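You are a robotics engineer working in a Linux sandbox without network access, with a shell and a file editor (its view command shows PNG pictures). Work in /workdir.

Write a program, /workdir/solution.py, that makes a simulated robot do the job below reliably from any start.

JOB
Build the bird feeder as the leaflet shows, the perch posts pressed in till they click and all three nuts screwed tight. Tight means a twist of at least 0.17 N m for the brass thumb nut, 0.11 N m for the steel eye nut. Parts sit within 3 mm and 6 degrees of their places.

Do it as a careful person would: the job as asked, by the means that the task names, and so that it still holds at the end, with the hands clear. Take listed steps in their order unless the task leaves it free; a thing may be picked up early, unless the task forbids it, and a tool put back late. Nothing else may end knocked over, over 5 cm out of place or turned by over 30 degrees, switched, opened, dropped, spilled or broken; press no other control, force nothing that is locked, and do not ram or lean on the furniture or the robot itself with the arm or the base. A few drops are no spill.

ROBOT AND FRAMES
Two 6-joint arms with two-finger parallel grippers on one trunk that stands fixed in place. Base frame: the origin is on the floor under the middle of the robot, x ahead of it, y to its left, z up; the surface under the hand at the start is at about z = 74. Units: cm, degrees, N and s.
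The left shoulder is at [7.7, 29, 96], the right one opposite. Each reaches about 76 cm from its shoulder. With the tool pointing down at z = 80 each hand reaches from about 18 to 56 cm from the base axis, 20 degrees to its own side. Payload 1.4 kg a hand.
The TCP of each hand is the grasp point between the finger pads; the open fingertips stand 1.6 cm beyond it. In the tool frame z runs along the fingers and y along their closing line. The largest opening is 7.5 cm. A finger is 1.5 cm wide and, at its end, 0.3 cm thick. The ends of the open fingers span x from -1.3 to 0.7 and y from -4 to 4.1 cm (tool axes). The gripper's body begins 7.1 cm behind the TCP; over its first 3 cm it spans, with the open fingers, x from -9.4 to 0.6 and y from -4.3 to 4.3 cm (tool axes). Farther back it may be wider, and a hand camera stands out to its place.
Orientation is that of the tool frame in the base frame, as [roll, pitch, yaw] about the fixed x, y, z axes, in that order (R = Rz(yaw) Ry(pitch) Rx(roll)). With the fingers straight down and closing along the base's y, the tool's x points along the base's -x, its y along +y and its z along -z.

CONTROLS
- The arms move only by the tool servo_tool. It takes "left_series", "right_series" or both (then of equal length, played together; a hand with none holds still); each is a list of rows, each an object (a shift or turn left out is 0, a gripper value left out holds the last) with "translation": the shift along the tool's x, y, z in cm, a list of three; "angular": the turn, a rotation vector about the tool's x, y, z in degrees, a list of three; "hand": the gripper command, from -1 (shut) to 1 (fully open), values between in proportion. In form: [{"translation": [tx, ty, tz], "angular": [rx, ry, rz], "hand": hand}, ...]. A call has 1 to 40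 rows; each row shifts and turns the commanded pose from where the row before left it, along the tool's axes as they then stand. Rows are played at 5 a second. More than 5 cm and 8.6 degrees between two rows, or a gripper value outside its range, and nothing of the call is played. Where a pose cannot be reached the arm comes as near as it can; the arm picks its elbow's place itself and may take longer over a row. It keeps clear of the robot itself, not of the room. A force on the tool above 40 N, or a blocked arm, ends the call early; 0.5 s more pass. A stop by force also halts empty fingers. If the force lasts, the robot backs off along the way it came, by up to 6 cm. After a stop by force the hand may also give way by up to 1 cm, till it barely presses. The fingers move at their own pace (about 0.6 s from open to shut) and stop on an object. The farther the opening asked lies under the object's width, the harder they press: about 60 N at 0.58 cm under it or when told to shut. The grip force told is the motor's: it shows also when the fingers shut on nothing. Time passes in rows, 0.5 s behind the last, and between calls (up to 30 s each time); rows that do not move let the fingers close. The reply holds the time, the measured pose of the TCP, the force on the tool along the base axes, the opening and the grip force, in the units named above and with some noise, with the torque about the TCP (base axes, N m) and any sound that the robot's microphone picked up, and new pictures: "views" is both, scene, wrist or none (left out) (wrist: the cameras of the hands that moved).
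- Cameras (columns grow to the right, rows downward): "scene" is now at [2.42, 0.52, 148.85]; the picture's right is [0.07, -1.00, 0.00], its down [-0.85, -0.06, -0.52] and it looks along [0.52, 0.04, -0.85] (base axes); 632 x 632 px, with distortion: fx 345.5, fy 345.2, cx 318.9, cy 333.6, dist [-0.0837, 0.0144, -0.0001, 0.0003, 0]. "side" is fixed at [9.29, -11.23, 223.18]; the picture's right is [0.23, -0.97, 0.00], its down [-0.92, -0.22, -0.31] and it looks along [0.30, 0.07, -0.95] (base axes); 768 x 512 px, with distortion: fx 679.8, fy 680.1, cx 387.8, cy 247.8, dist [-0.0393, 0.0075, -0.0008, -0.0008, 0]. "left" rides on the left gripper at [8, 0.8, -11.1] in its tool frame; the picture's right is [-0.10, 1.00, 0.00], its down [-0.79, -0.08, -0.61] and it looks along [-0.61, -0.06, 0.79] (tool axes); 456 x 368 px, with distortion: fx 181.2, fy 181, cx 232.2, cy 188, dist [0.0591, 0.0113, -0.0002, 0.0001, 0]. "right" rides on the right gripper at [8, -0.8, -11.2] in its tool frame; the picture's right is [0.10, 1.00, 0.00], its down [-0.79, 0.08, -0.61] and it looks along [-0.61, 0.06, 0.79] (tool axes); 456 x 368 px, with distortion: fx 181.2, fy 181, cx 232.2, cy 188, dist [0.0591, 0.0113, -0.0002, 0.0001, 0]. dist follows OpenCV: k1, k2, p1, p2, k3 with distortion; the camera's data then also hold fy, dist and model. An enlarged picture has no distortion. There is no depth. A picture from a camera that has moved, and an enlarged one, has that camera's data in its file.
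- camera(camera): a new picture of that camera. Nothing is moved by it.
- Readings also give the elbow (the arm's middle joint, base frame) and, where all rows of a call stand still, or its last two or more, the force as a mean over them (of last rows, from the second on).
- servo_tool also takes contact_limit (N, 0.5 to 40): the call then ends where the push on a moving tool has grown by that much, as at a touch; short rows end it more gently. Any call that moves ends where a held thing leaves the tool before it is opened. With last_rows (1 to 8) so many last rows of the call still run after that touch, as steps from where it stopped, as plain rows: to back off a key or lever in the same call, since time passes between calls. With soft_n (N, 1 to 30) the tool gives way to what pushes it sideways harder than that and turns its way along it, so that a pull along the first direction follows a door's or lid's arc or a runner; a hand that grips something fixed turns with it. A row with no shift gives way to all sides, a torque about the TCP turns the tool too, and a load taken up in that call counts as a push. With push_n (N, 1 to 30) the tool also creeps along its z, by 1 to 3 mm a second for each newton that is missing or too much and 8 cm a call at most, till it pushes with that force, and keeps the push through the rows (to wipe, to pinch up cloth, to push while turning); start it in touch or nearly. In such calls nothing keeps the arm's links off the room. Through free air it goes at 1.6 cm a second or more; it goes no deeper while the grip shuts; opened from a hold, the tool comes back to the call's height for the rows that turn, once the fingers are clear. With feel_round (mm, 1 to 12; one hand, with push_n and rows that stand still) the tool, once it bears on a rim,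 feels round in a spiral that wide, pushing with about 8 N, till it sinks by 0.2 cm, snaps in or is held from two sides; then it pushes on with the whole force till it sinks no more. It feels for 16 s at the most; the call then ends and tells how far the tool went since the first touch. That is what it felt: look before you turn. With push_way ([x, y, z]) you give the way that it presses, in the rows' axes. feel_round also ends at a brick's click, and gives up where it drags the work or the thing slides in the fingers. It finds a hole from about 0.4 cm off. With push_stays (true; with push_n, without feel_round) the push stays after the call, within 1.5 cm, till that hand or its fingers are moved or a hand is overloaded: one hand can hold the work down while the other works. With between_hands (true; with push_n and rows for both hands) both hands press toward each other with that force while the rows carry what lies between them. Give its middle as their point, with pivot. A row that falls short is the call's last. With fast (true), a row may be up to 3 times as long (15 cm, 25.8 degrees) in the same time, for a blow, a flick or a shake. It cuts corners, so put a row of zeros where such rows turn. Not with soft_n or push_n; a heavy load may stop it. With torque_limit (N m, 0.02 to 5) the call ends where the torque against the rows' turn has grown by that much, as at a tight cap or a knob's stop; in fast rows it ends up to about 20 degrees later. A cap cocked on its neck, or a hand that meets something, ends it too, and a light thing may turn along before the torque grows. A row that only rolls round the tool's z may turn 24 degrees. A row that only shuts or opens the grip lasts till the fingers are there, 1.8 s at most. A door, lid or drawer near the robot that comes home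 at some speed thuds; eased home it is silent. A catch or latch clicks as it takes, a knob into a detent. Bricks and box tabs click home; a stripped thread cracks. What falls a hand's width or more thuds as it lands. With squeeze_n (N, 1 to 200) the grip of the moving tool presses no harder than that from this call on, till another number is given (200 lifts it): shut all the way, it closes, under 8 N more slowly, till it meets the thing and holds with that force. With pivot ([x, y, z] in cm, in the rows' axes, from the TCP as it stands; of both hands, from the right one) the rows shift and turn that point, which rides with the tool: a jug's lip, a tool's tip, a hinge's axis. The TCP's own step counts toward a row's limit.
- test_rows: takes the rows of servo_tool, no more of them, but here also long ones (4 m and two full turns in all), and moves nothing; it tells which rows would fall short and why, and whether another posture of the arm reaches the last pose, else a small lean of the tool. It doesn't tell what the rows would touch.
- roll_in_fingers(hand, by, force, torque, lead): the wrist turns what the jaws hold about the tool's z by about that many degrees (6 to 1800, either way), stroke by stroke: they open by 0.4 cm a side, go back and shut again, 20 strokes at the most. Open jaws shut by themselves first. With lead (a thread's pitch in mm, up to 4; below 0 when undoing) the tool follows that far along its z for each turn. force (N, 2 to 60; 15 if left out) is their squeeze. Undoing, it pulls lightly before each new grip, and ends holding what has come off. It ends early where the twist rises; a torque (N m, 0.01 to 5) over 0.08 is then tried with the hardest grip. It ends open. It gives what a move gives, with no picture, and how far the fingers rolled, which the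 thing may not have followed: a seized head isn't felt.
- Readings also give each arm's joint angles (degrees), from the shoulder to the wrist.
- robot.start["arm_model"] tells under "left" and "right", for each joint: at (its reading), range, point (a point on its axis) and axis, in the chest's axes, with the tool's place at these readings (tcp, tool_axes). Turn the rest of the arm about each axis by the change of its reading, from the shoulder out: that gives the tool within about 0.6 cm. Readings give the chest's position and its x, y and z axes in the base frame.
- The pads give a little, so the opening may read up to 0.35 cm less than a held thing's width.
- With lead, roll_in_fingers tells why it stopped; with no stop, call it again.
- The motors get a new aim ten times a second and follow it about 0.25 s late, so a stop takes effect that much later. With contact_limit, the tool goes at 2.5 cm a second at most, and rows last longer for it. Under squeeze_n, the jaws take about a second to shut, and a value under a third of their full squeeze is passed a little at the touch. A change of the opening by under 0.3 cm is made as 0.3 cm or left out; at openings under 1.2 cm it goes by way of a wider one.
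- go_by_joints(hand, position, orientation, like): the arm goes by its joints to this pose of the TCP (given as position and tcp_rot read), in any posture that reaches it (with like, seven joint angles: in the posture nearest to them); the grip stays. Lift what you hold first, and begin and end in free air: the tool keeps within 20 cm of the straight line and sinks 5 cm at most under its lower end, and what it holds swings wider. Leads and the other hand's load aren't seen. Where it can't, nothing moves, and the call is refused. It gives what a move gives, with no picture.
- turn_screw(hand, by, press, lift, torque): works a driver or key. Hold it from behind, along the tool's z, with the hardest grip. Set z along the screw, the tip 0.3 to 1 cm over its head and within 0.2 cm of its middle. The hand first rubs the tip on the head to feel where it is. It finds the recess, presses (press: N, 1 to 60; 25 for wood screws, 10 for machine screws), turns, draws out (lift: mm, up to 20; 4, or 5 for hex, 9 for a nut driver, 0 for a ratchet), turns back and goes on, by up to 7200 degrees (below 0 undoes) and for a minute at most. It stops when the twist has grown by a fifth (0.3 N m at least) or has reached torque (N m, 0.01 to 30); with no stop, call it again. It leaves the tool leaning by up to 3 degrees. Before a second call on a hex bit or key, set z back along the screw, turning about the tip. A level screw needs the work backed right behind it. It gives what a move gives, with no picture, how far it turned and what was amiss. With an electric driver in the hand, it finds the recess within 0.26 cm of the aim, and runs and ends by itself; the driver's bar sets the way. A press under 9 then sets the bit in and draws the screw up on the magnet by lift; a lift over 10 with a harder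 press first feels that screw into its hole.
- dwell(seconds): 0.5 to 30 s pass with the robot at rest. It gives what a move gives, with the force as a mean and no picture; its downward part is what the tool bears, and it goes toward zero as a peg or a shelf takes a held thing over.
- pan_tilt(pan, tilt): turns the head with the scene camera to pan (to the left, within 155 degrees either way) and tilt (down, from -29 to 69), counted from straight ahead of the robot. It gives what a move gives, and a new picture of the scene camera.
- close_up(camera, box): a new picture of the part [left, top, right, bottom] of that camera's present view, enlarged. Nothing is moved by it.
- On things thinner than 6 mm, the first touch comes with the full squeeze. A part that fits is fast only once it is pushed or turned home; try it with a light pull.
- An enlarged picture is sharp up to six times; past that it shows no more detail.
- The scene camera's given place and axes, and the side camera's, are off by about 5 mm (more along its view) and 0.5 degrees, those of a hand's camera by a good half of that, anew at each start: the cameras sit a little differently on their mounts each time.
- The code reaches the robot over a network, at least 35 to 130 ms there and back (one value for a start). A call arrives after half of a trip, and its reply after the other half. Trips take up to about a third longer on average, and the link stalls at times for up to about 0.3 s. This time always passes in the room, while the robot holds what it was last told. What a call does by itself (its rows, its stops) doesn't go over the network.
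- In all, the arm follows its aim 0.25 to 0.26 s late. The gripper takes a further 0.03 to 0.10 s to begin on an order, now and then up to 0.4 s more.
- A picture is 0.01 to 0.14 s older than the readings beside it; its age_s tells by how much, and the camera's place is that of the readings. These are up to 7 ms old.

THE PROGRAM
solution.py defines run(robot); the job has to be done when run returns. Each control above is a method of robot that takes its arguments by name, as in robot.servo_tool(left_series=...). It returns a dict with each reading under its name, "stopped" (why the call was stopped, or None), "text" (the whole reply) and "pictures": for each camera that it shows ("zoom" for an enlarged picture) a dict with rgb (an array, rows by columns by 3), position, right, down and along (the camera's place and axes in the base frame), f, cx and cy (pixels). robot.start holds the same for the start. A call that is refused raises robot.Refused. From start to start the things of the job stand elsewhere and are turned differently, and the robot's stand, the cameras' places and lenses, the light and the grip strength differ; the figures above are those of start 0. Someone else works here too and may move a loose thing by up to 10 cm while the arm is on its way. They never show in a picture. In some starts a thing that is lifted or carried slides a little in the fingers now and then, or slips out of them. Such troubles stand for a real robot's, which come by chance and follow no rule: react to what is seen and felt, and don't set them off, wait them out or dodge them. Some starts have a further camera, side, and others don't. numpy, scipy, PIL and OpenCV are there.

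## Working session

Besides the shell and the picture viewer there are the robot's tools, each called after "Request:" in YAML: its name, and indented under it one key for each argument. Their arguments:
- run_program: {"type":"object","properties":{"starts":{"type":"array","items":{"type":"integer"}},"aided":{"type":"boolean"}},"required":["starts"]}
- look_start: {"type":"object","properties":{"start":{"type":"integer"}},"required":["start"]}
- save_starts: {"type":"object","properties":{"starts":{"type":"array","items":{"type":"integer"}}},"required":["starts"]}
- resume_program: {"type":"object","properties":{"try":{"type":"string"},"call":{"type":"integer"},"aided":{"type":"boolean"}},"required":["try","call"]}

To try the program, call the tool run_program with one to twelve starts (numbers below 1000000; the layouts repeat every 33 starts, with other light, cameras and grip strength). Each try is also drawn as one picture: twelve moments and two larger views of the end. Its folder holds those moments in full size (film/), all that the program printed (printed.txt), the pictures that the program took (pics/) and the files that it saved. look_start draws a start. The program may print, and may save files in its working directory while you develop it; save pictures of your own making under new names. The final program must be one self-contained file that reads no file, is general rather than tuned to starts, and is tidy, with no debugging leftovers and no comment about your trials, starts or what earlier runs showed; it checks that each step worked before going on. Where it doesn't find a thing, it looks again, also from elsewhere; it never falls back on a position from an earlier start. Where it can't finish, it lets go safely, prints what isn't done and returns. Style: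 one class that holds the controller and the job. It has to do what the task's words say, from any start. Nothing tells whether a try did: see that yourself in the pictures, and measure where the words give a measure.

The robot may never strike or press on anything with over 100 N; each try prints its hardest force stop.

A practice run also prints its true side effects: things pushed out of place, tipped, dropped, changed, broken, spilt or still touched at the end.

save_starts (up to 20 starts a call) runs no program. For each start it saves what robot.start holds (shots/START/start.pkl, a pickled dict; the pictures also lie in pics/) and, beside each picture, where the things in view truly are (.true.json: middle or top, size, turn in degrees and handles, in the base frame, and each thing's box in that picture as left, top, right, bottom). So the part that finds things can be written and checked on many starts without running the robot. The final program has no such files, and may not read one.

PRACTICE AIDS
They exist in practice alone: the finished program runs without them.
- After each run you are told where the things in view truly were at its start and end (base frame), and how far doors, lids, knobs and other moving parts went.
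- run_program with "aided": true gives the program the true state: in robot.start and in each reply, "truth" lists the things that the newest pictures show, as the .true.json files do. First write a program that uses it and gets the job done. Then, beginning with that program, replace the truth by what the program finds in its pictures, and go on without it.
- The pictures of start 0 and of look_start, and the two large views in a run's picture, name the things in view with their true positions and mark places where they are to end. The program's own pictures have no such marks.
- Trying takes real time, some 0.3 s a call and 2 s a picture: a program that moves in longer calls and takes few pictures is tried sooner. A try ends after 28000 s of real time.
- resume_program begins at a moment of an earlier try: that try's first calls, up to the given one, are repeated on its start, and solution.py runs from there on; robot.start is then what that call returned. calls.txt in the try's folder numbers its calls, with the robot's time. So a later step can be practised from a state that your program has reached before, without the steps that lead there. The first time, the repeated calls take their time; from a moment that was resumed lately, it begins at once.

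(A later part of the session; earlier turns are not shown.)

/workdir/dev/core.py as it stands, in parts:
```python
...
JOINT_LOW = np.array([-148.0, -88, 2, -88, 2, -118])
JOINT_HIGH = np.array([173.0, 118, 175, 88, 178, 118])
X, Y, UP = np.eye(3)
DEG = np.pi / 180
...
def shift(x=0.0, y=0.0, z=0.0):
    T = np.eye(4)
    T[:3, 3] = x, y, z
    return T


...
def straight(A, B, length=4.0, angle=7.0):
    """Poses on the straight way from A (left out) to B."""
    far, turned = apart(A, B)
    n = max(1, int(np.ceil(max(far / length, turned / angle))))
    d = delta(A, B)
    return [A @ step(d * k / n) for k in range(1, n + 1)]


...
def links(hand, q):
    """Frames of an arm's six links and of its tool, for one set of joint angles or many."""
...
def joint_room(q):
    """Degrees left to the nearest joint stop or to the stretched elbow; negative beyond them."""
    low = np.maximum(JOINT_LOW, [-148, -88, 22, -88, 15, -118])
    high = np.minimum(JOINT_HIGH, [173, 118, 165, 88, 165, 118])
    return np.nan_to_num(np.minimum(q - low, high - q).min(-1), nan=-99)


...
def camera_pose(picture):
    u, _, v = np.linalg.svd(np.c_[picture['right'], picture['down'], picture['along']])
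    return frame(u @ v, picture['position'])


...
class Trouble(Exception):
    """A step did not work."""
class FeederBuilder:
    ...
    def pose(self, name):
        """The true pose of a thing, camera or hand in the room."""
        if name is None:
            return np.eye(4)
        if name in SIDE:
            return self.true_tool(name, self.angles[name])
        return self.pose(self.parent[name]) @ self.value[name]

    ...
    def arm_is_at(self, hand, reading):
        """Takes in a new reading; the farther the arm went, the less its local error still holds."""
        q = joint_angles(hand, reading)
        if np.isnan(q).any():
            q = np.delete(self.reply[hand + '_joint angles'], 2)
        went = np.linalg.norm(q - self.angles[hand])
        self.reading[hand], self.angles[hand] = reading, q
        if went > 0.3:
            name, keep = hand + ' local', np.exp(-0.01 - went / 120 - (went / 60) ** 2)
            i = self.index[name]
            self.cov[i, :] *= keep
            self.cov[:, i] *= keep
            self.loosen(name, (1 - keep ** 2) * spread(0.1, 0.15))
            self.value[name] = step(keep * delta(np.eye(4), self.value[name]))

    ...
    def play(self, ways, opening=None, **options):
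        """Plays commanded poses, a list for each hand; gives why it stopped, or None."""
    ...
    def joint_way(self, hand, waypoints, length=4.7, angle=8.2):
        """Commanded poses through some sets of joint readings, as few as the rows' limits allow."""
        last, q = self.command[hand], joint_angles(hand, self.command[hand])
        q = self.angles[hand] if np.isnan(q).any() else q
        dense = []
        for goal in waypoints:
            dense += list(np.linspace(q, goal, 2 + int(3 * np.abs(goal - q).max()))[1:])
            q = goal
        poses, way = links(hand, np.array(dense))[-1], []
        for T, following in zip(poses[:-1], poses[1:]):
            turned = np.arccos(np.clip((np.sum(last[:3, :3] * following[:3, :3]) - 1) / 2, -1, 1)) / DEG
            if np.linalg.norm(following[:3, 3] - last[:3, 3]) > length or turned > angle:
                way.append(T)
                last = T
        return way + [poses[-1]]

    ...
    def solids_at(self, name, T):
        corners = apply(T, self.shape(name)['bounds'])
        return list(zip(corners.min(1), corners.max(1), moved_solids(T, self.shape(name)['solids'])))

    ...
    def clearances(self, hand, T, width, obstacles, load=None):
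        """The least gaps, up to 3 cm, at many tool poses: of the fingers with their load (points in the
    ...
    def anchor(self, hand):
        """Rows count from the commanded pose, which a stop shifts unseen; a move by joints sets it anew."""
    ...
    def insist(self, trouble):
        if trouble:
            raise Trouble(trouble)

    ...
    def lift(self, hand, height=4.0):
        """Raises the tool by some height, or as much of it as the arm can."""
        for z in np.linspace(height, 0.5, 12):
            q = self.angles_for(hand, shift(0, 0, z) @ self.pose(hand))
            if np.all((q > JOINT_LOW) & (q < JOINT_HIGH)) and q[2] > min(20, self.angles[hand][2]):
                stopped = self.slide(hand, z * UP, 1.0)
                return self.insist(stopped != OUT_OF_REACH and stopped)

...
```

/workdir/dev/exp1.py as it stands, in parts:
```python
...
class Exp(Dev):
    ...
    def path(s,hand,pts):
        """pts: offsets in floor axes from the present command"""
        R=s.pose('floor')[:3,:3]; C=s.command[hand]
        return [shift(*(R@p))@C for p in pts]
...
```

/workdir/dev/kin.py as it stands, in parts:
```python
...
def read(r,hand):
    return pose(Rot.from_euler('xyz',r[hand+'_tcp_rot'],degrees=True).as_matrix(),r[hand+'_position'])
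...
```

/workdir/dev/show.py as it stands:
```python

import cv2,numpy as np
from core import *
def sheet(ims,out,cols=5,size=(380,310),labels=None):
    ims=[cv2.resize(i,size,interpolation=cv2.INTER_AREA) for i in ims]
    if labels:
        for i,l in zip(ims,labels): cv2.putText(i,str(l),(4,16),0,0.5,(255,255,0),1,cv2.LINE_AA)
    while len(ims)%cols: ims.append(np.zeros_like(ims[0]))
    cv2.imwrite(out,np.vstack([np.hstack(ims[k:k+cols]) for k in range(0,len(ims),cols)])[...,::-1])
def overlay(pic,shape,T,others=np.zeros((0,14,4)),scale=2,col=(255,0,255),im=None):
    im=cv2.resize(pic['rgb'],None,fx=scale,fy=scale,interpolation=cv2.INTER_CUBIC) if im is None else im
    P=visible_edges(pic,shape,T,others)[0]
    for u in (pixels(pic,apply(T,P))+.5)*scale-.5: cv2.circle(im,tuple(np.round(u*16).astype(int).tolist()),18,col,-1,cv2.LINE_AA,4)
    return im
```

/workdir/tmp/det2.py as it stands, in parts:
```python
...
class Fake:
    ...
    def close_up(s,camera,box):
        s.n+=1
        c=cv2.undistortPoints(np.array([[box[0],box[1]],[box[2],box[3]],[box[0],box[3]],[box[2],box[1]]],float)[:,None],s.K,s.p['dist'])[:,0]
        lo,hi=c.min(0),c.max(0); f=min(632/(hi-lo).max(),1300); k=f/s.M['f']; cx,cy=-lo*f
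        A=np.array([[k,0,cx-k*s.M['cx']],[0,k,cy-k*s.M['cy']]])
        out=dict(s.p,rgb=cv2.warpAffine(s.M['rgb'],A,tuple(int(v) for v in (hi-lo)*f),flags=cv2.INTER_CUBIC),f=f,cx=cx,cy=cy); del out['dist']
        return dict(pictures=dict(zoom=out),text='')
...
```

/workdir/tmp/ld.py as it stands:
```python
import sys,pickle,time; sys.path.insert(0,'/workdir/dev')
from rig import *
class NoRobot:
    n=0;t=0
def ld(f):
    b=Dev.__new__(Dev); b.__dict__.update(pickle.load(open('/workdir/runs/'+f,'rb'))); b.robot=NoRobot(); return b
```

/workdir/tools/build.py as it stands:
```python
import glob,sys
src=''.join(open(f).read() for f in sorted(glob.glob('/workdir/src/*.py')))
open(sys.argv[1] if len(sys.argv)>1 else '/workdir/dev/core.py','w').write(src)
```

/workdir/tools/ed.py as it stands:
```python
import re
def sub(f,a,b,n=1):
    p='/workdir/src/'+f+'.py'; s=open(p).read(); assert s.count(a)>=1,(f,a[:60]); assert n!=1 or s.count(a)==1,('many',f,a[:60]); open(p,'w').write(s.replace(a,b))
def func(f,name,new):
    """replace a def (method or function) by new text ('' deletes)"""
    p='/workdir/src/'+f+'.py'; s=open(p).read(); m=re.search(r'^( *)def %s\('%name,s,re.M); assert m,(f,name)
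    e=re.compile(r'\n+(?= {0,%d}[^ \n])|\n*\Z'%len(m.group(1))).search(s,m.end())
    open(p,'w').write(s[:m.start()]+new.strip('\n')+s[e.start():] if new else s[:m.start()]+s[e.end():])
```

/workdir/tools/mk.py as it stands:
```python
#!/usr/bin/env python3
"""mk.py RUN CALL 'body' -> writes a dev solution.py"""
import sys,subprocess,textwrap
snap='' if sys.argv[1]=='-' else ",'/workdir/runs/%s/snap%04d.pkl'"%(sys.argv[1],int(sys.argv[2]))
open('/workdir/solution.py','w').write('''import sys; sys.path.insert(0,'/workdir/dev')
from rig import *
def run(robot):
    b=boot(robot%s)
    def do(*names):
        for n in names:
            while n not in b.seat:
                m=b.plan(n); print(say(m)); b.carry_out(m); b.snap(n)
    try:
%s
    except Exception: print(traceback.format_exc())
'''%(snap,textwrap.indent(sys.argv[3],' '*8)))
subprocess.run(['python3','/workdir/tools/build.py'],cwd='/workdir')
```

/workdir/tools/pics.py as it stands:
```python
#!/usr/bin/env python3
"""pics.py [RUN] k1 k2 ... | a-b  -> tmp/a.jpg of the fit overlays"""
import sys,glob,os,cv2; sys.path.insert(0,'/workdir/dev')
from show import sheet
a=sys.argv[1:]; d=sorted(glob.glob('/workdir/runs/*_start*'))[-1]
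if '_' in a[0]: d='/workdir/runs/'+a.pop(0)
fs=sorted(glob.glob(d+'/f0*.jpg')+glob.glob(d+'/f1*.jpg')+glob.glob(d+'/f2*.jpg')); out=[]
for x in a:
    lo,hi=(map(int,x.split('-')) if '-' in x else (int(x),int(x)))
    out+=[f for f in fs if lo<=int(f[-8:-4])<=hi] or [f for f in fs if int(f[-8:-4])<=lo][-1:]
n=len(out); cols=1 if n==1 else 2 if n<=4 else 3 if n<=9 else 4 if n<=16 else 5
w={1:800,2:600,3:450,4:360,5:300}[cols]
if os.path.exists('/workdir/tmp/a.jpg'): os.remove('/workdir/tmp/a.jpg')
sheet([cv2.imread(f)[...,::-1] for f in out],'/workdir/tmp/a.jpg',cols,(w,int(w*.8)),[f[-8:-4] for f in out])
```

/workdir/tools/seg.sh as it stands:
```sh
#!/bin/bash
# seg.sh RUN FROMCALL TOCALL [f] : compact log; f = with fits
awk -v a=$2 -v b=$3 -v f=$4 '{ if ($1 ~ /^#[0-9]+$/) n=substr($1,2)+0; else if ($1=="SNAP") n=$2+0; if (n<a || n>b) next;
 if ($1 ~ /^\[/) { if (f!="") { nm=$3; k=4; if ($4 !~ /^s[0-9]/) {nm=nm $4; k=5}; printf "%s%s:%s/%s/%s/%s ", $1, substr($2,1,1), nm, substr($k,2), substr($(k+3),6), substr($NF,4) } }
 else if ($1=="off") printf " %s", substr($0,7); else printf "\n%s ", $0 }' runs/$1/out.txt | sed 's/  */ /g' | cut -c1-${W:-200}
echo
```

```bash
cd /workdir && cat runs/042_start54/out.txt runs/042_start55/out.txt | cut -c1-220
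```

```text
last steps [[5.0, 3.0, -5.0, 1.0], [5.0, 3.0, -5.0, 1.0], [5.0, 3.0, -5.0, 1.0], [1.0, 1.0, -1.0, 0.0]]
99 0 19 stopped in row 19 (left hand): the arm was blocked; the commanded pose is now the measured one t 5.1 [64.04, 49.66, 94.15] [-2.9, -0.7, -0.8] [61.79 48.97 92.1 ]
[94.31 94.66 94.24 94.06 94.05 94.06 94.05 94.05 94.07 94.04 94.05 94.04 93.72 93.4 ] 0.0
back None
last steps [[5.0, 3.0, -5.0, 1.0], [5.0, 3.0, -5.0, 1.0], [5.0, 3.0, -5.0, 1.0], [1.0, 1.0, -1.0, 0.0]]
6 0 23 stopped in row 23 (left hand): the arm was blocked; the commanded pose is now the measured one t 5.7 [62.47, 49.22, 91.29] [-4.5, -1.4, -2.2] [61.79 48.97 92.1 ]
[91.32 91.31 91.32 91.33 91.31 91.32 91.33 91.32 91.32 91.33 91.32 91.32 91.33 91.33] 0.0
back None
last steps [[2.0, 1.0, -2.0, 1.0], [2.0, 1.0, -2.0, 0.0], [1.0, 1.0, -1.0, 0.0], [1.0, 0.0, -1.0, 0.0]]
6 1 25 stopped in row 25 (left hand): the arm was blocked; the commanded pose is now the measured one t 6.2 [63.04, 49.72, 92.68] [1.1, -0.6, -1.2] [61.79 48.97 92.1 ]
[92.67 92.67 92.93 93.92 94.1  94.36 94.26 93.8  93.8  93.81 93.75 93.46 93.08 92.71] 0.0
back None
last steps [[4.0, 2.0, -3.0, -1.0], [4.0, 2.0, -3.0, -1.0], [4.0, 2.0, -3.0, -1.0], [1.0, 1.0, -1.0, -0.0]]
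99 0 26 None t 5.8 [67.93, 47.49, 88.71] [-3.9, 0.6, -0.1] [68.06 47.64 89.72]
[88.77 88.79 88.8  88.8  88.8  88.8  88.8  88.8  88.8  88.8  88.8  88.8  88.8  88.8 ] 0.0
back None
last steps [[4.0, 2.0, -3.0, -1.0], [4.0, 2.0, -3.0, -1.0], [4.0, 2.0, -3.0, -1.0], [1.0, 1.0, -1.0, -0.0]]
6 0 26 None t 5.8 [68.09, 47.59, 88.75] [-4.2, -1.1, 0.3] [68.06 47.64 89.72]
[88.81 88.81 88.82 88.82 88.82 88.82 88.82 88.82 88.82 88.82 88.82 88.82 88.82 88.82] 0.0
back None
last steps [[2.0, 1.0, -1.0, -0.0], [2.0, 1.0, -1.0, -0.0], [1.0, 1.0, -1.0, -0.0], [1.0, 0.0, -0.0, -0.0]]
6 1 28 None t 6.2 [68.28, 47.56, 88.94] [-4.3, 0.3, -0.7] [68.06 47.64 89.72]
[88.82 88.82 88.82 88.82 88.82 88.82 88.83 88.83 88.83 88.83 88.83 88.83 88.83 88.83] 0.0
back None
last steps [[5.0, 3.0, -5.0, 1.0], [5.0, 3.0, -5.0, 1.0], [5.0, 3.0, -5.0, 1.0], [1.0, 1.0, -1.0, 0.0]]
99 0 19 None t 4.5 [61.91, 48.86, 92.19] [-2.0, -1.2, -0.3] [61.79 48.97 92.1 ]
[92.23 92.21 92.05 92.   91.97 91.96 91.96 91.96 91.96 91.96 91.96 91.96 91.96 91.97] 0.0
back None
last steps [[5.0, 3.0, -5.0, 1.0], [5.0, 3.0, -5.0, 1.0], [5.0, 3.0, -5.0, 1.0], [1.0, 1.0, -1.0, 0.0]]
6 0 23 None t 5.4 [61.69, 48.82, 91.99] [4.1, 1.5, 0.4] [61.79 48.97 92.1 ]
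[92.   91.97 91.96 91.96 91.96 91.96 91.96 91.96 91.96 91.96 91.96 91.96 91.96 91.96] 0.0
back None
last steps [[2.0, 1.0, -2.0, 1.0], [2.0, 1.0, -2.0, 0.0], [1.0, 1.0, -1.0, 0.0], [1.0, 0.0, -1.0, 0.0]]
6 1 25 None t 5.7 [61.84, 48.95, 92.12] [-1.3, -0.6, -0.9] [61.79 48.97 92.1 ]
[92.13 92.13 92.13 92.13 92.13 92.13 92.13 92.13 92.13 92.13 92.13 92.13 92.13 92.13] 0.0
back None
last steps [[4.0, 2.0, -3.0, -1.0], [4.0, 2.0, -3.0, -1.0], [4.0, 2.0, -3.0, -1.0], [1.0, 1.0, -1.0, -0.0]]
99 0 26 None t 5.9 [68.12, 47.58, 89.79] [3.7, 1.0, -0.5] [68.06 47.64 89.72]
[89.79 89.78 89.76 89.76 89.76 89.76 89.76 89.76 89.76 89.76 89.76 89.76 89.76 89.76] 0.0
back None
last steps [[4.0, 2.0, -3.0, -1.0], [4.0, 2.0, -3.0, -1.0], [4.0, 2.0, -3.0, -1.0], [1.0, 1.0, -1.0, -0.0]]
6 0 26 None t 5.9 [68.06, 47.57, 89.8] [1.8, 0.5, -0.1] [68.06 47.64 89.72]
[89.81 89.79 89.8  89.68 89.62 89.59 89.58 89.58 89.58 89.58 89.58 89.58 89.58 89.58] 0.0
back None
last steps [[2.0, 1.0, -1.0, -0.0], [2.0, 1.0, -1.0, -0.0], [1.0, 1.0, -1.0, -0.0], [1.0, 0.0, -0.0, -0.0]]
6 1 28 None t 6.3 [68.12, 47.63, 89.71] [1.8, 1.6, -0.3] [68.06 47.64 89.72]
[89.72 89.72 89.71 89.71 89.71 89.71 89.71 89.71 89.71 89.71 89.71 89.71 89.71 89.71] 0.0
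back None
```

```bash
cd /workdir && cat > tmp/body.py <<'EOF'
b.insist(b.play({h: b.joint_way(h, [PARK]) for h in SIDE}))
def sample_(h,n=8):
    out=[]
    for k in range(n):
        p=b.robot.close_up(camera=h,box=[200,160,240,190])['pictures']['zoom']; T=camera_pose(p)@inv(b.mount[h]); out.append(T[2,3])
    return np.ptp(out).round(2)
for h,j1 in (('left',-21.3),('right',-15)):
  for j3 in (45,40,36,32,28):
    goal=np.array([j1,76.5-j3/2,j3,84-j3/2-0,95.5,100]); T=links(h,goal)[-1]
    st=b.play({h:b.joint_way(h,[goal])}); print(h,j3,st and st[:60],np.array(b.reply[h+'_position'])-T[:3,3],b.angles[h][:4],b.reply[h+'_force'],sample_(h))
    b.anchor(h)
    for dz in (-1.5,1.5):
        st=b.play({h:straight(b.command[h],shift(0,0,dz)@b.command[h],0.5)}); print('    ',st and st[:60],np.array(b.reply[h+'_position'])-b.command[h][:3,3],b.angles[h][2],b.reply[h+'_force'],sample_(h)); b.anchor(h)
    b.play({h:b.joint_way(h,[goal+[0,-25,35,-10,0,0]])}); b.anchor(h)
  b.play({h:b.joint_way(h,[PARK])})
EOF
python3 tools/mk.py - 0 "$(cat tmp/body.py)"
```

```text
(no output)
```

Request:
run_program:
  starts: [54]

```text
start 54: the program ran to its end; ended at 91 s after 284 calls; force stops 1, the hardest at 40 N; side effects: none; picture: runs/043_start54/film.png
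truly, at the start (base frame, cm): feeder floor middle [46.8, 8.6, 82.5], turned 98.0 degrees; seed wedge middle [26.5, 16.3, 75.8], turned -88.0 degrees; steel seed pan middle [28.4, 1.2, 74.9], turned -111.0 degrees; blue water cup middle [41.7, -39.4, 75.5], turned 176.0 degrees; perch rail middle [43.9, 40.7, 74.5], turned -91.0 degrees; hopper end middle [51.6, -12.1, 80.8], turned -89.0 degrees; clear hopper pane middle [49.0, -22.7, 78.4], turned -89.0 degrees; steel seed pan middle [24.5, -21.2, 74.9], turned 100.0 degrees; blue water cup middle [32.9, -21.6, 75.5], turned -115.0 degrees; perch rail middle [34.9, 37.8, 74.5], turned -90.0 degrees; hopper end middle [51.9, -33.3, 80.8], turned 91.0 degrees; clear hopper pane middle [54.6, -22.6, 78.4], turned -89.0 degrees; green feeder roof middle [62.1, 47.9, 76.7], turned -51.0 degrees; hanger bar middle [28.0, 47.3, 74.8], turned 80.0 degrees; green perch post middle [35.6, -34.7, 74.8], turned -45.0 degrees; green perch post middle [60.9, -2.6, 74.8], turned 71.0 degrees
truly, at the end (base frame, cm): feeder floor middle [46.8, 8.6, 82.5], turned 98.0 degrees; seed wedge middle [26.5, 16.3, 75.8], turned -88.0 degrees; steel seed pan middle [28.4, 1.2, 74.9], turned -111.0 degrees; blue water cup middle [41.7, -39.4, 75.5], turned 176.0 degrees; perch rail middle [43.9, 40.7, 74.5], turned -91.0 degrees; hopper end middle [51.6, -12.1, 80.8], turned -89.0 degrees; clear hopper pane middle [49.0, -22.7, 78.4], turned -89.0 degrees; steel seed pan middle [24.5, -21.2, 74.9], turned 100.0 degrees; blue water cup middle [32.9, -21.6, 75.5], turned -115.0 degrees; perch rail middle [34.9, 37.8, 74.5], turned -90.0 degrees; hopper end middle [51.9, -33.3, 80.8], turned 91.0 degrees; clear hopper pane middle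 [54.6, -22.6, 78.4], turned -89.0 degrees; green feeder roof middle [62.1, 47.9, 76.7], turned -51.0 degrees; hanger bar middle [28.0, 47.3, 74.8], turned 80.0 degrees; green perch post middle [35.6, -34.7, 74.8], turned -45.0 degrees; green perch post middle [60.9, -2.6, 74.8], turned 71.0 degrees
```

```bash
cd /workdir && cat runs/043_start54/out.txt | cut -c1-220
```

```text
left 45 None [-0.08 -0.1  -0.36] [-21.26  53.87  45.96  60.92] [0.1, 0.4, -0.8] 0.4
     None [-0.09 -0.18 -0.16] 49.22958723413529 [-0.9, 0.1, 0.3] 0.04
     None [0.04 0.01 0.05] 45.397143471613724 [-3.3, -1.2, 0.3] 0.0
left 40 None [ 0.23 -0.05  0.45] [-21.2   55.61  41.05  62.76] [-4.8, -0.8, -1.3] 0.43
     None [-0.11 -0.09 -0.07] 44.91297506714998 [-3.7, -1.2, -0.7] 0.03
     None [ 0.05 -0.02  0.21] 40.45716063242127 [-3.0, -1.4, 0.0] 0.0
left 36 None [0.26 0.03 0.63] [-21.27  58.21  35.46  65.85] [-2.3, -1.1, 0.1] 0.28
     None [-0.04 -0.09 -0.1 ] 40.32313426478252 [3.6, 1.5, 0.3] 0.0
     None [ 0.02 -0.09  0.06] 37.09482156895722 [-4.6, -1.6, -1.0] 0.02
left 32 None [0.22 0.07 0.5 ] [-21.32  59.92  32.33  67.27] [-3.4, -1.0, -0.4] 0.25
     None [-0.07 -0.12 -0.03] 37.66903415202995 [2.4, 0.8, 0.8] 0.0
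     None [-0.12 -0.11 -0.33] 32.857862256353975 [0.0, -1.3, -0.3] 0.09
left 28 None [0.19 0.11 0.32] [-21.36  61.43  29.71  68.38] [-4.0, -1.9, 0.1] 0.21
     None [-0.05  0.01  0.3 ] 36.39377905119151 [-0.6, 0.7, 0.5] 0.2
     None [ 0.09 -0.03 -0.67] 31.588689214477863 [-24.0, -8.6, -9.0] 1.13
right 45 stopped in row 7 (right hand): the force on the tool passed  [-53.19 -20.69   0.56] [-87.98  15.63 100.93  56.22] [0.0, -0.2, 1.4] 0.01
     None [ 0.02 -0.03  0.06] 103.2164498450069 [-0.3, -0.9, 0.5] 0.0
     None [ 0.06  0.1  -0.06] 100.7892491284005 [-0.5, 0.5, -0.9] 0.0
right 40 None [-0.32  0.14  0.33] [-15.    55.63  40.8   64.3 ] [1.3, -0.3, 0.7] 0.21
     None [-0.11 -0.02  0.18] 44.284596243253716 [-3.2, 1.2, -0.2] 0.03
     None [-0.01  0.03 -0.13] 39.43998170745243 [-4.1, 1.7, -0.3] 0.04
right 36 None [-0.46  0.02 -0.48] [-15.13  58.57  36.53  66.65] [2.0, -0.2, 1.0] 0.16
     None [-0.1   0.02 -0.03] 41.594491397827916 [1.3, -1.8, 0.3] 0.0
     None [-0.01 -0.1   0.02] 35.543039742647686 [-0.4, -0.2, 0.4] 0.03
right 32 None [-0.26  0.14 -0.08] [-14.97  60.99  30.93  69.42] [-2.6, 0.9, -0.2] 0.44
     None [-0.13 -0.04 -0.08] 38.90915741010638 [-2.4, 1.7, -0.6] 0.0
     None [-0.06  0.   -0.11] 31.77029764392729 [2.9, -1.2, 0.7] 0.0
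right 28 None [-0.5   0.04 -0.18] [-15.14  61.58  29.88  69.98] [-2.6, 0.1, -0.4] 0.6
     None [-0.02 -0.07  0.02] 34.916509274695656 [-2.8, 1.0, -0.5] 0.0
     None [-0.11 -0.04 -0.2 ] 28.064780462637902 [3.4, -0.7, 0.6] 0.1
```

```bash
cd /workdir && python3 - <<'EOF'
import sys; sys.path.insert(0,'tools')
from ed import *
sub('00_head',"low = np.maximum(JOINT_LOW, [-148, -88, 22, -88, 15, -118])","low = np.maximum(JOINT_LOW, [-148, -88, STRETCHED, -88, 15, -118])")
sub('00_head',"JOINT_HIGH = np.array([173.0, 118, 175, 88, 178, 118])","JOINT_HIGH = np.array([173.0, 118, 175, 88, 178, 118])\nSTRETCHED = 30    # with the elbow straighter than this, the soft arm starts to swing")
sub('50_move',"q[2] > min(20, self.angles[hand][2])","q[2] > min(STRETCHED, self.angles[hand][2])")
sub('30_class',"""        if np.isnan(q).any():
            raise Trouble(f'the {hand} arm is too short for a pose')""","""        if not q[2] > min(STRETCHED - 3, self.angles[hand][2] - 1):
            raise Trouble(f'the {hand} arm is too short for a pose')""")
sub('30_class','''        """Commanded poses through some sets of joint readings, as few as the rows' limits allow."""''','''        """Commanded poses through some sets of joint readings, as few as the rows' limits allow, slowing down at the end."""''')
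sub('30_class',"""        poses, way = links(hand, np.array(dense))[-1], []
        for T, following in zip(poses[:-1], poses[1:]):
            turned = np.arccos(np.clip((np.sum(last[:3, :3] * following[:3, :3]) - 1) / 2, -1, 1)) / DEG
            if np.linalg.norm(following[:3, 3] - last[:3, 3]) > length or turned > angle:
                way.append(T)
                last = T
""","""        poses, way, at = links(hand, np.array(dense))[-1], [], 0
        for k, (T, following) in enumerate(zip(poses[:-1], poses[1:])):
            turned = np.arccos(np.clip((np.sum(last[:3, :3] * following[:3, :3]) - 1) / 2, -1, 1)) / DEG
            if max(np.linalg.norm(following[:3, 3] - last[:3, 3]) / length, turned / angle, (k - at) / 30) > min(1, 0.2 + (len(poses) - k) / 50):
                way.append(T)
                last, at = T, k
""")
EOF
python3 tools/build.py; W=400 tools/seg.sh 041_start53 120 200 f | sed 's/\[[0-9]*\]s:floor[^ ]* //g' | cut -c1-300| head -32
```

```text
#120 138s before closing [-0.06 -0.06 -0.03 0. 0. 0. ] [-0.3, -1.1, 1.8] 
#121 140s closed 3.94 3.96 [80]r:pan2/0.74/0.06/1 
#123 142s in hand [ 0.02 -0.01 0.02 -0.55 0.07 0.08] 
#124 142s carry pan 2 RRT [83]r:ALL/0.67/0.09/1 [84]r:floor/0.76/0.05/1 [85]r:pan2/0.75/0.09/2 [87]s:pan2/0.77/0.25/7 [88]r:floor/0.65/0.05/5 [89]r:pan2/0.72/0.05/1 off [-0.02 -0.01 0.94 -0.02 0.04 1.1 ] off [-0.03 0.02 0.04 -0.03 0.02 0.3 ]
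#132 159s probed 0.56 [-1.7, -0.8, 0.4] [0.01, 0.02, 0.03] [91]r:floor/0.68/0.10/4 [92]r:pan2/0.67/0.21/1 off [0.02 0.04 0.53 0.02 0.05 0.36][94]r:floor/0.63/0.06/5 [95]r:pan2/0.74/0.01/0 off [ 0.03 -0.02 0.99 0.03 -0.01 0.85] off [-0.01 0.07 0.49 -0.01 0.04 0.44] off [-0.07 0.03 0.4 -0.07 -0.01 0.4
#140 169s probed 0.4 [-4.6, -1.8, 4.6] [-0.21, -0.05, 0.03] [97]r:floor/0.73/0.19/9 [98]r:pan2/0.69/0.04/0 off [0.12 0.07 1.07 0.12 0.06 1.03] off [0.11 0.1 0.38 0.11 0.08 0.36] off [0.03 0.03 0.33 0.03 0.01 0.39] off [0.03 0.03 0.29 0.03 0.01 0.35]
#148 176s probed 0.41 [-4.8, -2.2, 7.4] [-0.71, -0.29, -0.23] [100]r:floor/0.66/0.04/1 [101]r:pan2/0.73/0.01/0 off [-0.08 0.02 1.04 -0.08 0.01 0.97] off [-0.32 0.08 0.61 -0.32 0.06 0.76] off [-0.39 0.06 0.49 -0.39 0.04 0.66]
#156 186s probed 0.16 [-1.6, -0.4, 7.7] [-0.83, 0.1, 0.12] [103]r:floor/0.68/0.05/1 [104]r:pan2/0.74/0.02/0 off [ 0.16 -0.06 0.9 0.16 0.02 0.85] off [ 0.18 0.01 0.42 0.18 -0.01 0.37] off [ 0.13 -0.02 0.32 0.13 -0.03 0.31] off [ 0.08 -0.04 0.29 0.08 -0.05 0.34]
#165 197s probed 0.42 [-1.2, -0.4, 3.7] [-0.06, -0.02, -0.03] [106]r:floor/0.68/0.09/5 [107]r:pan2/0.67/0.02/0 off [0.08 0.21 0.98 0.08 0.04 0.94] off [-0.02 0.15 0.54 -0.02 -0.03 0.62]
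#172 203s probed 0.15 [-4.6, -0.5, 4.4] [-0.36, -0.13, -0.09] [109]r:floor/0.70/0.04/1 [110]r:pan2/0.74/0.01/1 off [-0.13 0.03 1.05 -0.13 -0.23 1.08] off [-0.23 0.12 0.61 -0.23 -0.14 0.69] off [-0.26 0.09 0.47 -0.26 -0.17 0.56]
#179 213s probed 0.21 [-5.5, -1.1, 10.7] [-1.07, -0.39, -0.3] [112]r:floor/0.70/0.09/2 [113]r:pan2/0.74/0.01/0 off [ 0.31 0.13 0.9 0.31 -0.03 0.82] off [ 0.3 0.03 0.41 0.3 -0.05 0.42] off [ 0.16 0.05 0.33 0.17 -0.07 0.45]
#187 223s probed 0.34 [-4.4, -1.8, 4.4] [-0.08, -0.05, 0.0] [115]r:floor/0.67/0.14/4 [116]r:pan2/0.74/0.01/0 off [-0.13 0.14 0.95 -0.13 -0.09 0.94] off [-0.21 0.1 0.44 -0.2 -0.14 0.55] off [-0.22 0.07 0.31 -0.22 -0.16 0.44]
#195 230s probed 0.36 [-3.1, -1.9, 6.4] [-0.39, -0.14, -0.17] [118]r:floor/0.72/0.22/9 [119]r:pan2/0.73/0.07/7 
#198 231s SETBACK pan 2 does not go in [('install', 2941), ('carry_out', 2331), ('deliver', 2338), ('fit_in', 2486), ('lead_in', 2449)] 
SNAP 198 setback t=231 wall 450 cpu 43 {'servo_tool': 263, 'pan_tilt': 2, 'close_up': 138} 
#199 233s pulled 0.23 [2.3, -0.4, -1.4] 
#200 234s pulled 0.4 [2.6, -1.1, -0.1] 
```

```bash
cd /workdir && W=400 tools/seg.sh 041_start53 530 548 f | cut -c1-400| head -12;  awk '$1>=536 && $1<=548' runs/041_start53/moves.txt | cut -c1-200; W=400 tools/seg.sh 041_start53 655 672 f | cut -c1-300| head -12
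```

```text
#533 666s before closing [-0.03 -0.06 0.01 -0. -0. 0. ] [-0.6, -0.5, -0.1] 
#534 668s closed 1.44 1.59 
#535 669s press [ 47.99 -10.82 77.88] [1.6, -0.6, 6.5] 0 
#536 670s press [ 47.99 -10.85 77.79] [2.0, 1.3, 10.3] 0 
#537 671s press [ 48. -10.91 77.74] [-1.8, -0.9, 10.7] 0 
#538 672s press [ 47.97 -10.89 77.59] [-1.6, 0.1, 13.3] 1 
SNAP 541 ('fasten', ('post 4',)) t=675 wall 1217 cpu 95 {'servo_tool': 820, 'pan_tilt': 2, 'close_up': 297} 
#541 675s MOVE rail 1 left fit cost 1.5 w1.8 tilt 5 slant 0 to [30.59 -2.87 77.87] grasp at [-0.01 0. 1.85] [322]l:ALL/0.77/0.22/1 [323]l:rail1/0.88/0.06/1 
#546 688s SETBACK stopped in row 2 (left hand): the force on the tool passed its limit at 40 N (the readings are from after the stop); the commanded pose is now the measured one [('install', 2941), ('carry_out', 2328), ('pick', 2213), ('close_on', 2187), ('insist', 2112)] 
SNAP 546 setback t=688 wall 1229 cpu 96 {'servo_tool': 830, 'pan_tilt': 2, 'close_up': 298} [324]s:floor/0.87/0.01/0 [325]s:roof/0.81/0.03/0 [326]s:end1/0.80/0.10/5 [327]s:rack/0.69/0.05/1 [328]s:end2/0.75/0.09/5 [329]s:pane1/0.83/0.06/2 [330]s:pane2/0.78/0.12/11 [331]s:rail1/0.86/0.00/0 [332]s:rail2/0.86/0.01/0 [333]s:holder/0.87/0.01/0 [334]s:wedge/0.88/0.01/2 [335]s:cup1/0.81/0.05/0 [336]s:cup2
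missing [] 
536 669.6 (1.6) servo_tool {} rows[2] r p[47.99, -10.85, 77.79] F[2.0, 1.3, 10.3] M[0.03, -0.04, 0.01] w1.44 f54.0
537 670.6 (1.9) servo_tool {} rows[2] r p[48.0, -10.91, 77.74] F[-1.8, -0.9, 10.7] M[0.03, -0.04, 0.01] w1.44 f53.7
538 671.6 (1.7) servo_tool {} rows[2] r p[47.97, -10.89, 77.59] F[-1.6, 0.1, 13.3] M[0.08, 0.01, 0.0] w1.44 f54.0
539 672.8 (2.0) servo_tool {} rows[3] r p[48.02, -10.87, 77.86] F[1.5, 0.9, 0.4] M[0.04, -0.01, 0.02] w1.44 f54.3
540 673.8 (1.2) servo_tool {} rows[1] r p[48.02, -10.85, 77.97] F[-0.2, -0.5, -1.0] M[0.02, 0.0, -0.01] w3.05 f0.0
541 675.4 (1.9) servo_tool {} rows[5] r p[48.0, -10.87, 81.78] F[1.6, 0.9, -1.1] M[-0.02, -0.02, 0.0] w3.05 f0.1
542 682.6 (5.9) servo_tool {} rows[29] r p[-5.61, -50.31, 88.88] F[-0.8, 0.9, 1.4] M[0.05, 0.0, -0.03] w3.05 f0.0
543 686.1 (2.6) servo_tool {} rows[13] l p[24.56, 34.76, 79.46] F[0.0, 0.7, 1.1] M[0.0, 0.01, -0.01] w4.13 f0.0
546 687.7 (1.0) servo_tool {} rows[2] l p[24.57, 34.64, 75.72] F[1.0, 2.0, 4.1] M[0.04, 0.15, -0.07] w4.13 f0.0
547 689.3 (1.2) servo_tool {} rows[5] l p[24.57, 34.52, 79.69] F[0.6, 0.4, -1.1] M[0.01, -0.01, -0.03] w4.13 f0.1
548 690.1 (0.6) go_by_joints {'hand': 'left', 'position': [24.57, 34.52, 79.69], 'like': [-32.1, 5.8, 0.0, 147.8, 27.7, 82.2, 59.4], 'orientation': [-177.1, -7.399999999999998, -88.7]} rows[0] l p[24.

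#660 809s left at [True] True 
SNAP 660 ('install', ('cup',)) t=809 wall 1467 cpu 111 {'servo_tool': 976, 'pan_tilt': 2, 'close_up': 375, 'go_by_joints': 0} 
#660 809s MOVE cup 2 right fit cost 0.5 w4.8 tilt 10 slant 0 to [ 40.25 -13.56 75.1 ] grasp at [-0.13 -0.13 2.83] [471]r:ALL/0.55/0.31/2 [472]r:floor/0.69/0.11/1 [473]r:cup2/0.75/0.29/9 [474]r:cup2/0.66/0.04/1 [475]r:cup2/0.65/0.03/0 
#669 821s before closing [ 0.1 -0.01 0.04 0. -0. 0. ] [-1.0, 0.1, 1.1] 
#670 823s closed 4.75 4.82 
#671 825s SETBACK a part slipped out of the fingers [('install', 2941), ('carry_out', 2328), ('pick', 2220), ('lift_out', 2247), ('lift', 2147), ('slide', 2140), ('nudge', 2136), ('play', 1305)] 
SNAP 671 setback t=825 wall 1487 cpu 113 {'servo_tool': 990, 'pan_tilt': 2, 'close_up': 378, 'go_by_joints': 0} [476]s:floor/0.84/0.01/0 [477]s:roof/0.80/0.03/0 [478]s:end1/0.80/0.06/2 [479]s:rack/0.71/0.03/1 [480]s:end2/0.74/0.06/3 [481]s:pane1/0.83/0.05/1 [482]s:pane2/0.81/0.09/8 [483]s:rail1/0.85
```

```bash
cd /workdir && sed -n 38,52p src/27_grips.py; W=400 tools/seg.sh 041_start53 199 250 f | sed 's/\[[0-9]*\]s:\(floor\|end.\|rack\|pane.\|rail.\|holder\|wedge\|cup.\|post.\|thumb.\|roof\|bar\|eye\|rod.\|leaflet\)[^ ]* //g' | cut -c1-260| head -16; python3 tools/pics.py 041_start53 86 88 91 97 100 118
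```

```text
# the heights above the place at which it meets a hole, rod or groove, and its points that meet them.
Fitting = collections.namedtuple('Fitting', 'poses keep_above rises feet')
PLACES = dict(wedge=fitting([shift(0, 0, 0.97)], 0.8, [0.73], 5.7),
              pan=fitting([shift(0, v, 0.97) for v in (4.9, -4.9)], 0.8, [0.73], 5.7),
              post=fitting([shift(u, v, 0.97) for u in (10, -10) for v in (8.2, -8.2)], 0.78, [0.73]),
              rail=fitting([shift(0, v, 3.74) for v in (8.2, -8.2)], 0, [1.28], 10),
              cup=fitting([shift(u, 0, 0.97) for u in (11.8, -11.8)], 0.8, [0.73]),
              end=fitting([turn(2, a) @ shift(-7.4, 0, 0.97) for a in (0, 180)], 1.4, [15.93, 0.73], 0, 4.4),
              pane=fitting([shift(0, v, 3.97) for v in (3.39, -3.39)], 1.4, [8.0], 6.9),
              roof=fitting([shift(0, 0, 9.77)], 4.45, [3.43], 7.4), bar=fitting([shift(0, 0, 15.27)], 0, [1.63], 7.4),
              thumb=fitting([shift(u, 0, 16.06) for u in (7.4, -7.4)], 0.3, [0.84]), eye=fitting([shift(0, 0, 16.06)], 0, [0.8]))


def alike(name):
    """The turns that leave a thing looking the same."""

#199 233s pulled 0.23 [2.3, -0.4, -1.4] 
#200 234s pulled 0.4 [2.6, -1.1, -0.1] 
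#201 235s pulled 0.63 [0.7, 0.6, -0.8] 
#202 236s carry pan 2 zmax 99 
missing [] 
#213 247s relay 7.4 3.96 [[ 0.05 0.93 -0.36] [32.737:88.85]][[-0.42/.//91] [2:-0.2.69]]///9]] 
#213 247s carry pan 2 RRT [142]r:pan2/0.66/0.07/4 [143]l:ALL/0.70/1.02/2 [144]l:floor/0.88/0.16/1 [145]l:pan2/0.73/0.20/13 [146]l:pan2/0.69/0.12/3 [147]l:pan2/0.66/0.07/2 
#224 275s before closing [ 0.04 0.13 0.07 0. 0. -0. ] [-0.6, 0.5, -0.5] 
#225 278s closed 3.89 3.96 [148]l:pan2/0.69/0.05/1 
#229 286s in hand [-0.04 -0.01 0.06 -0.08 -0. 0.38] 
#230 286s carry pan 2 RRT [151]l:ALL/0.65/0.50/1 [152]l:floor/0.87/0.05/0 [153]l:pan2/0.65/0.03/2 [155]s:pan2/0.76/0.25/14 [156]l:floor/0.76/0.16/11 [157]l:pan2/0.69/0.02/1 off [-0.02 0.03 1.01 -0.02 0.03 1.03] off [-0.02 0.09 0.11 -0.02 0.08 0.12]
#241 303s probed 0.61 [-4.3, 2.7, 1.0] [0.01, 0.01, 0.02] [159]l:floor/0.78/0.15/4 [160]l:pan2/0.62/0.08/6 off [-0.06 -0.08 0.25 -0.06 -0.09 0.23][162]l:floor/0.80/0.12/5 [163]l:pan2/0.68/0.29/3 off [-0.26 -0.03 0.15 -0.26 -0.04 0.25]
#247 306s left at [True] True 
SNAP 247 ('install', ('pan',)) t=306 wall 610 cpu 55 {'servo_tool': 381, 'pan_tilt': 2, 'close_up': 170} [165]l:ALL/0.64/0.59/3 [166]l:floor/0.78/0.17/2 [167]l:post1/0.68/0.31/23 [168]l:post1/0.65/0.13/1 [169]l:post1/0.67/0.09/4 
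```

View /workdir/tmp/a.jpg

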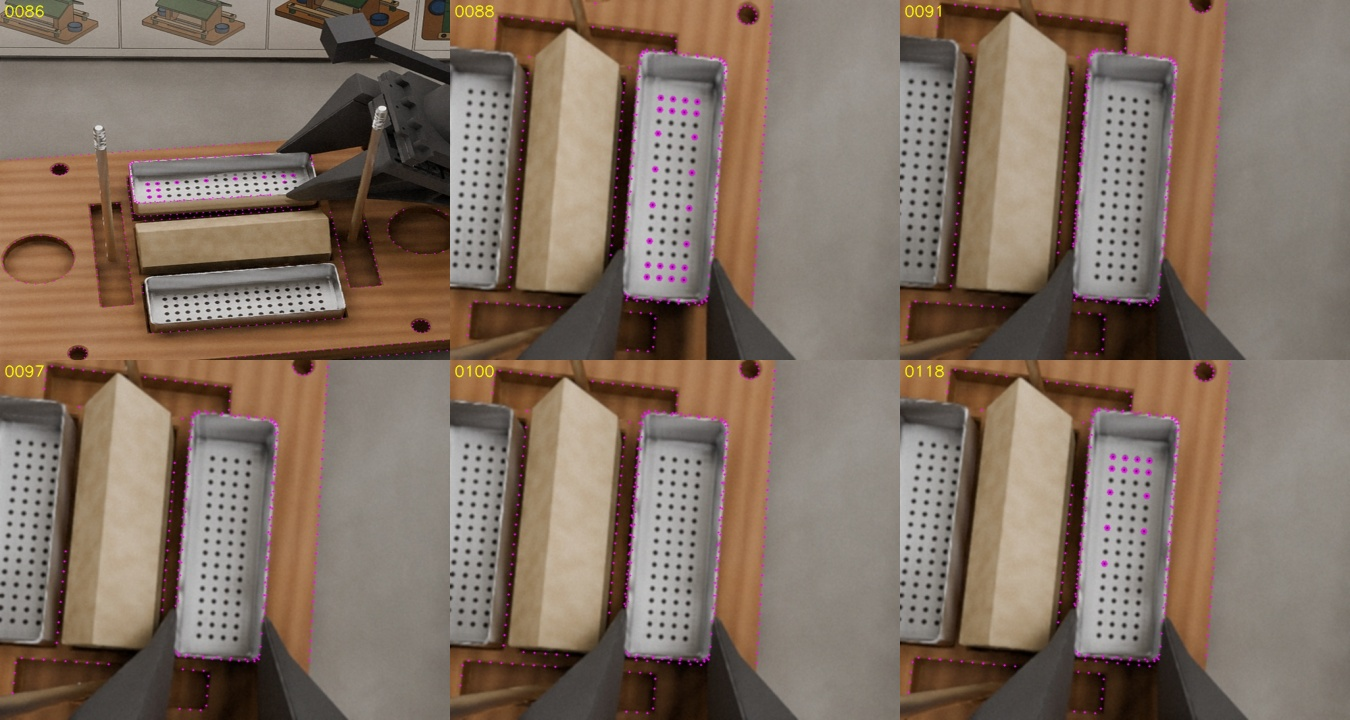

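```bash
cd /workdir && python3 - <<'EOF'
exec(open('/workdir/tmp/ld.py').read())
b=ld('041_start53/snap0546.pkl'); h='left'; T=b.pose(h); print(T.round(2),b.reading[h][:3,3],b.angles[h],b.pose('rail 1')[:3,3],b.reply['text'][:600])
for n in b.things+['robot']:
    obs=b.solids_at(n,b.pose(n)) if n!='robot' else list(map(box_obstacle,ROBOT_BOXES))
    f,g=b.clearances(h,T[None],4.13,obs)
    if min(f[0],g[0])<2.9: print(n,f,g)
print(b.clearances(h,T[None],4.13,[]))
EOF
W=400 tools/seg.sh 041_start53 547 575 f | sed 's/\[[0-9]*\]s:\(floor\|end.\|rack\|pane.\|holder\|wedge\|cup.\|post.\|pan.\|thumb.\|roof\|bar\|eye\|rod.\|leaflet\)[^ ]* //g' | cut -c1-260| head -8; awk '$1>=549 && $1<=572' runs/041_start53/moves.txt | cut -c1-150; python3 tools/pics.py 041_start53 322 323
```

```text
[[ 0.03 -1.    0.01 24.79]
 [-0.99 -0.03 -0.16 33.66]
 [ 0.16 -0.01 -0.99 75.75]
 [ 0.    0.    0.    1.  ]] [24.57 34.64 75.72] [-32.32  16.12 150.01  15.33  82.13  59.06] [24.12 33.94 74.  ] t: 687.7
left_position: [24.57, 34.64, 75.72]
left_tcp_rot: [-177.2, -7.5, -88.7]
left_force: [1.0, 2.0, 4.1]
left_ft_torque: [0.04, 0.15, -0.07]
left_width: 4.13
left_finger_force: 0.0
left_joint angles: [-32.3, 16.1, 0.0, 150.0, 15.3, 82.2, 59.1]
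left_elbow: [13.89, 35.01, 121.41]
right_position: [-5.59, -50.3, 88.88]
right_tcp_rot: [180.0, 5.3, 60.0]
right_force: [0.3, 0.7, 0.3]
right_ft_torque: [0.03, 0.02, 0.02]
right_width: 3.05
right_finger_force: 0.0
right_joint angles: [-119.8, 0.0, 0.0, 125.1, 49.6, 90.0, 0.2]
right_elbow: [5.0, -31.8, 122.38]
left joints allow a turn about the tool'
floor [0.03] [2.94]
rod 1 [0.03] [2.94]
rod 2 [0.03] [2.94]
leaflet [0.03] [2.94]
roof [0.03] [2.94]
end 1 [0.03] [2.94]
rack [0.03] [2.94]
end 2 [0.03] [2.94]
pane 1 [0.03] [2.94]
pane 2 [0.03] [2.94]
rail 1 [0.03] [2.94]
rail 2 [0.03] [2.94]
holder [0.03] [2.94]
wedge [0.03] [2.94]
cup 1 [0.03] [2.94]
cup 2 [0.03] [2.94]
post 1 [0.03] [2.94]
post 2 [0.03] [2.94]
post 3 [0.03] [2.94]
post 4 [0.03] [2.94]
thumb 1 [0.03] [2.94]
thumb 2 [0.03] [2.94]
pan 1 [0.03] [2.94]
bar [0.03] [2.94]
eye [0.03] [2.94]
pan 2 [0.03] [2.94]
robot [0.03] [2.83]
(array([0.03]), array([2.94]))

#558 693s MOVE rail 1 left fit cost 1.9 w1.8 tilt 5 slant 0 to [30.63 -2.89 77.88] grasp at [-0.01 0. 1.85] [347]l:ALL/0.77/0.10/1 [348]l:rail1/0.85/0.04/0 [349]l:rail1/0.88/0.08/0 [350]l:rail1/0.89/0.06/2 
#567 705s before closing [-0.12 -0.06 -0.07 0. -0. 0. ] [0.5, -0.2, -1.7] 
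#568 706s closed 1.73 1.8 [351]l:rail1/0.72/0.12/2 
#570 708s in hand [-0.01 0.01 0.03 0.02 0.51 0. ] 
#571 708s carry rail 1 zmax 96 [354]l:ALL/0.70/0.28/2 [355]l:floor/0.79/0.11/1 [356]l:post2/0.00/0.00/0 [357]l:post3/0.00/0.00/0 [358]l:rail1/0.89/0.08/2 [362]s:rail1/0.83/0.21/5 [363]l:floor/0.81/0.11/4 [364]l:post2/0.00/0.00/0 [365]l:post3/0.00/0.00/0 [366]l

549 693.1 (2.3) servo_tool {} rows[11] l p[-5.6, 50.13, 88.98] F[0.4, -0.9, -0.2] M[0.02, -0.01, 0.04] w4.13 f0.1
559 699.9 (3.8) servo_tool {} rows[12] l p[23.93, 34.82, 81.99] F[-0.4, 0.0, 0.3] M[0.01, -0.02, -0.03] w4.13 f0.0
562 701.3 (1.5) servo_tool {} rows[2] l p[23.93, 34.95, 77.57] F[-0.9, -0.4, 1.4] M[-0.01, -0.02, -0.04] w4.13 f0.0
564 703.3 (2.3) servo_tool {} rows[6] l p[23.93, 34.89, 76.11] F[0.0, 0.2, 1.0] M[-0.01, 0.05, 0.0] w4.13 f0.0
566 704.2 (1.1) servo_tool {} rows[1] l p[23.98, 34.78, 75.91] F[-0.2, 0.2, 0.5] M[0.02, 0.01, 0.0] w4.13 f0.1
567 705.1 (0.9) servo_tool {} rows[1] l p[23.93, 34.85, 75.85] F[0.5, -0.2, -1.7] M[0.01, -0.01, 0.01] w4.13 f0.1
568 706.5 (1.4) servo_tool {'squeeze_n': 45} rows[1] l p[23.96, 34.9, 75.82] F[-1.0, -0.9, 0.7] M[-0.02, 0.01, 0.0] w1.73 f40.0
569 708.1 (2.7) servo_tool {} rows[5] l p[24.0, 34.87, 79.92] F[1.0, 0.5, -1.4] M[0.03, -0.04, 0.01] w1.73 f40.5
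572 714.5 (9.0) servo_tool {} rows[26] l p[29.62, -4.44, 85.31] F[-1.7, 1.5, 0.4] M[0.01, -0.03, 0.03] w1.73 f40.5
```

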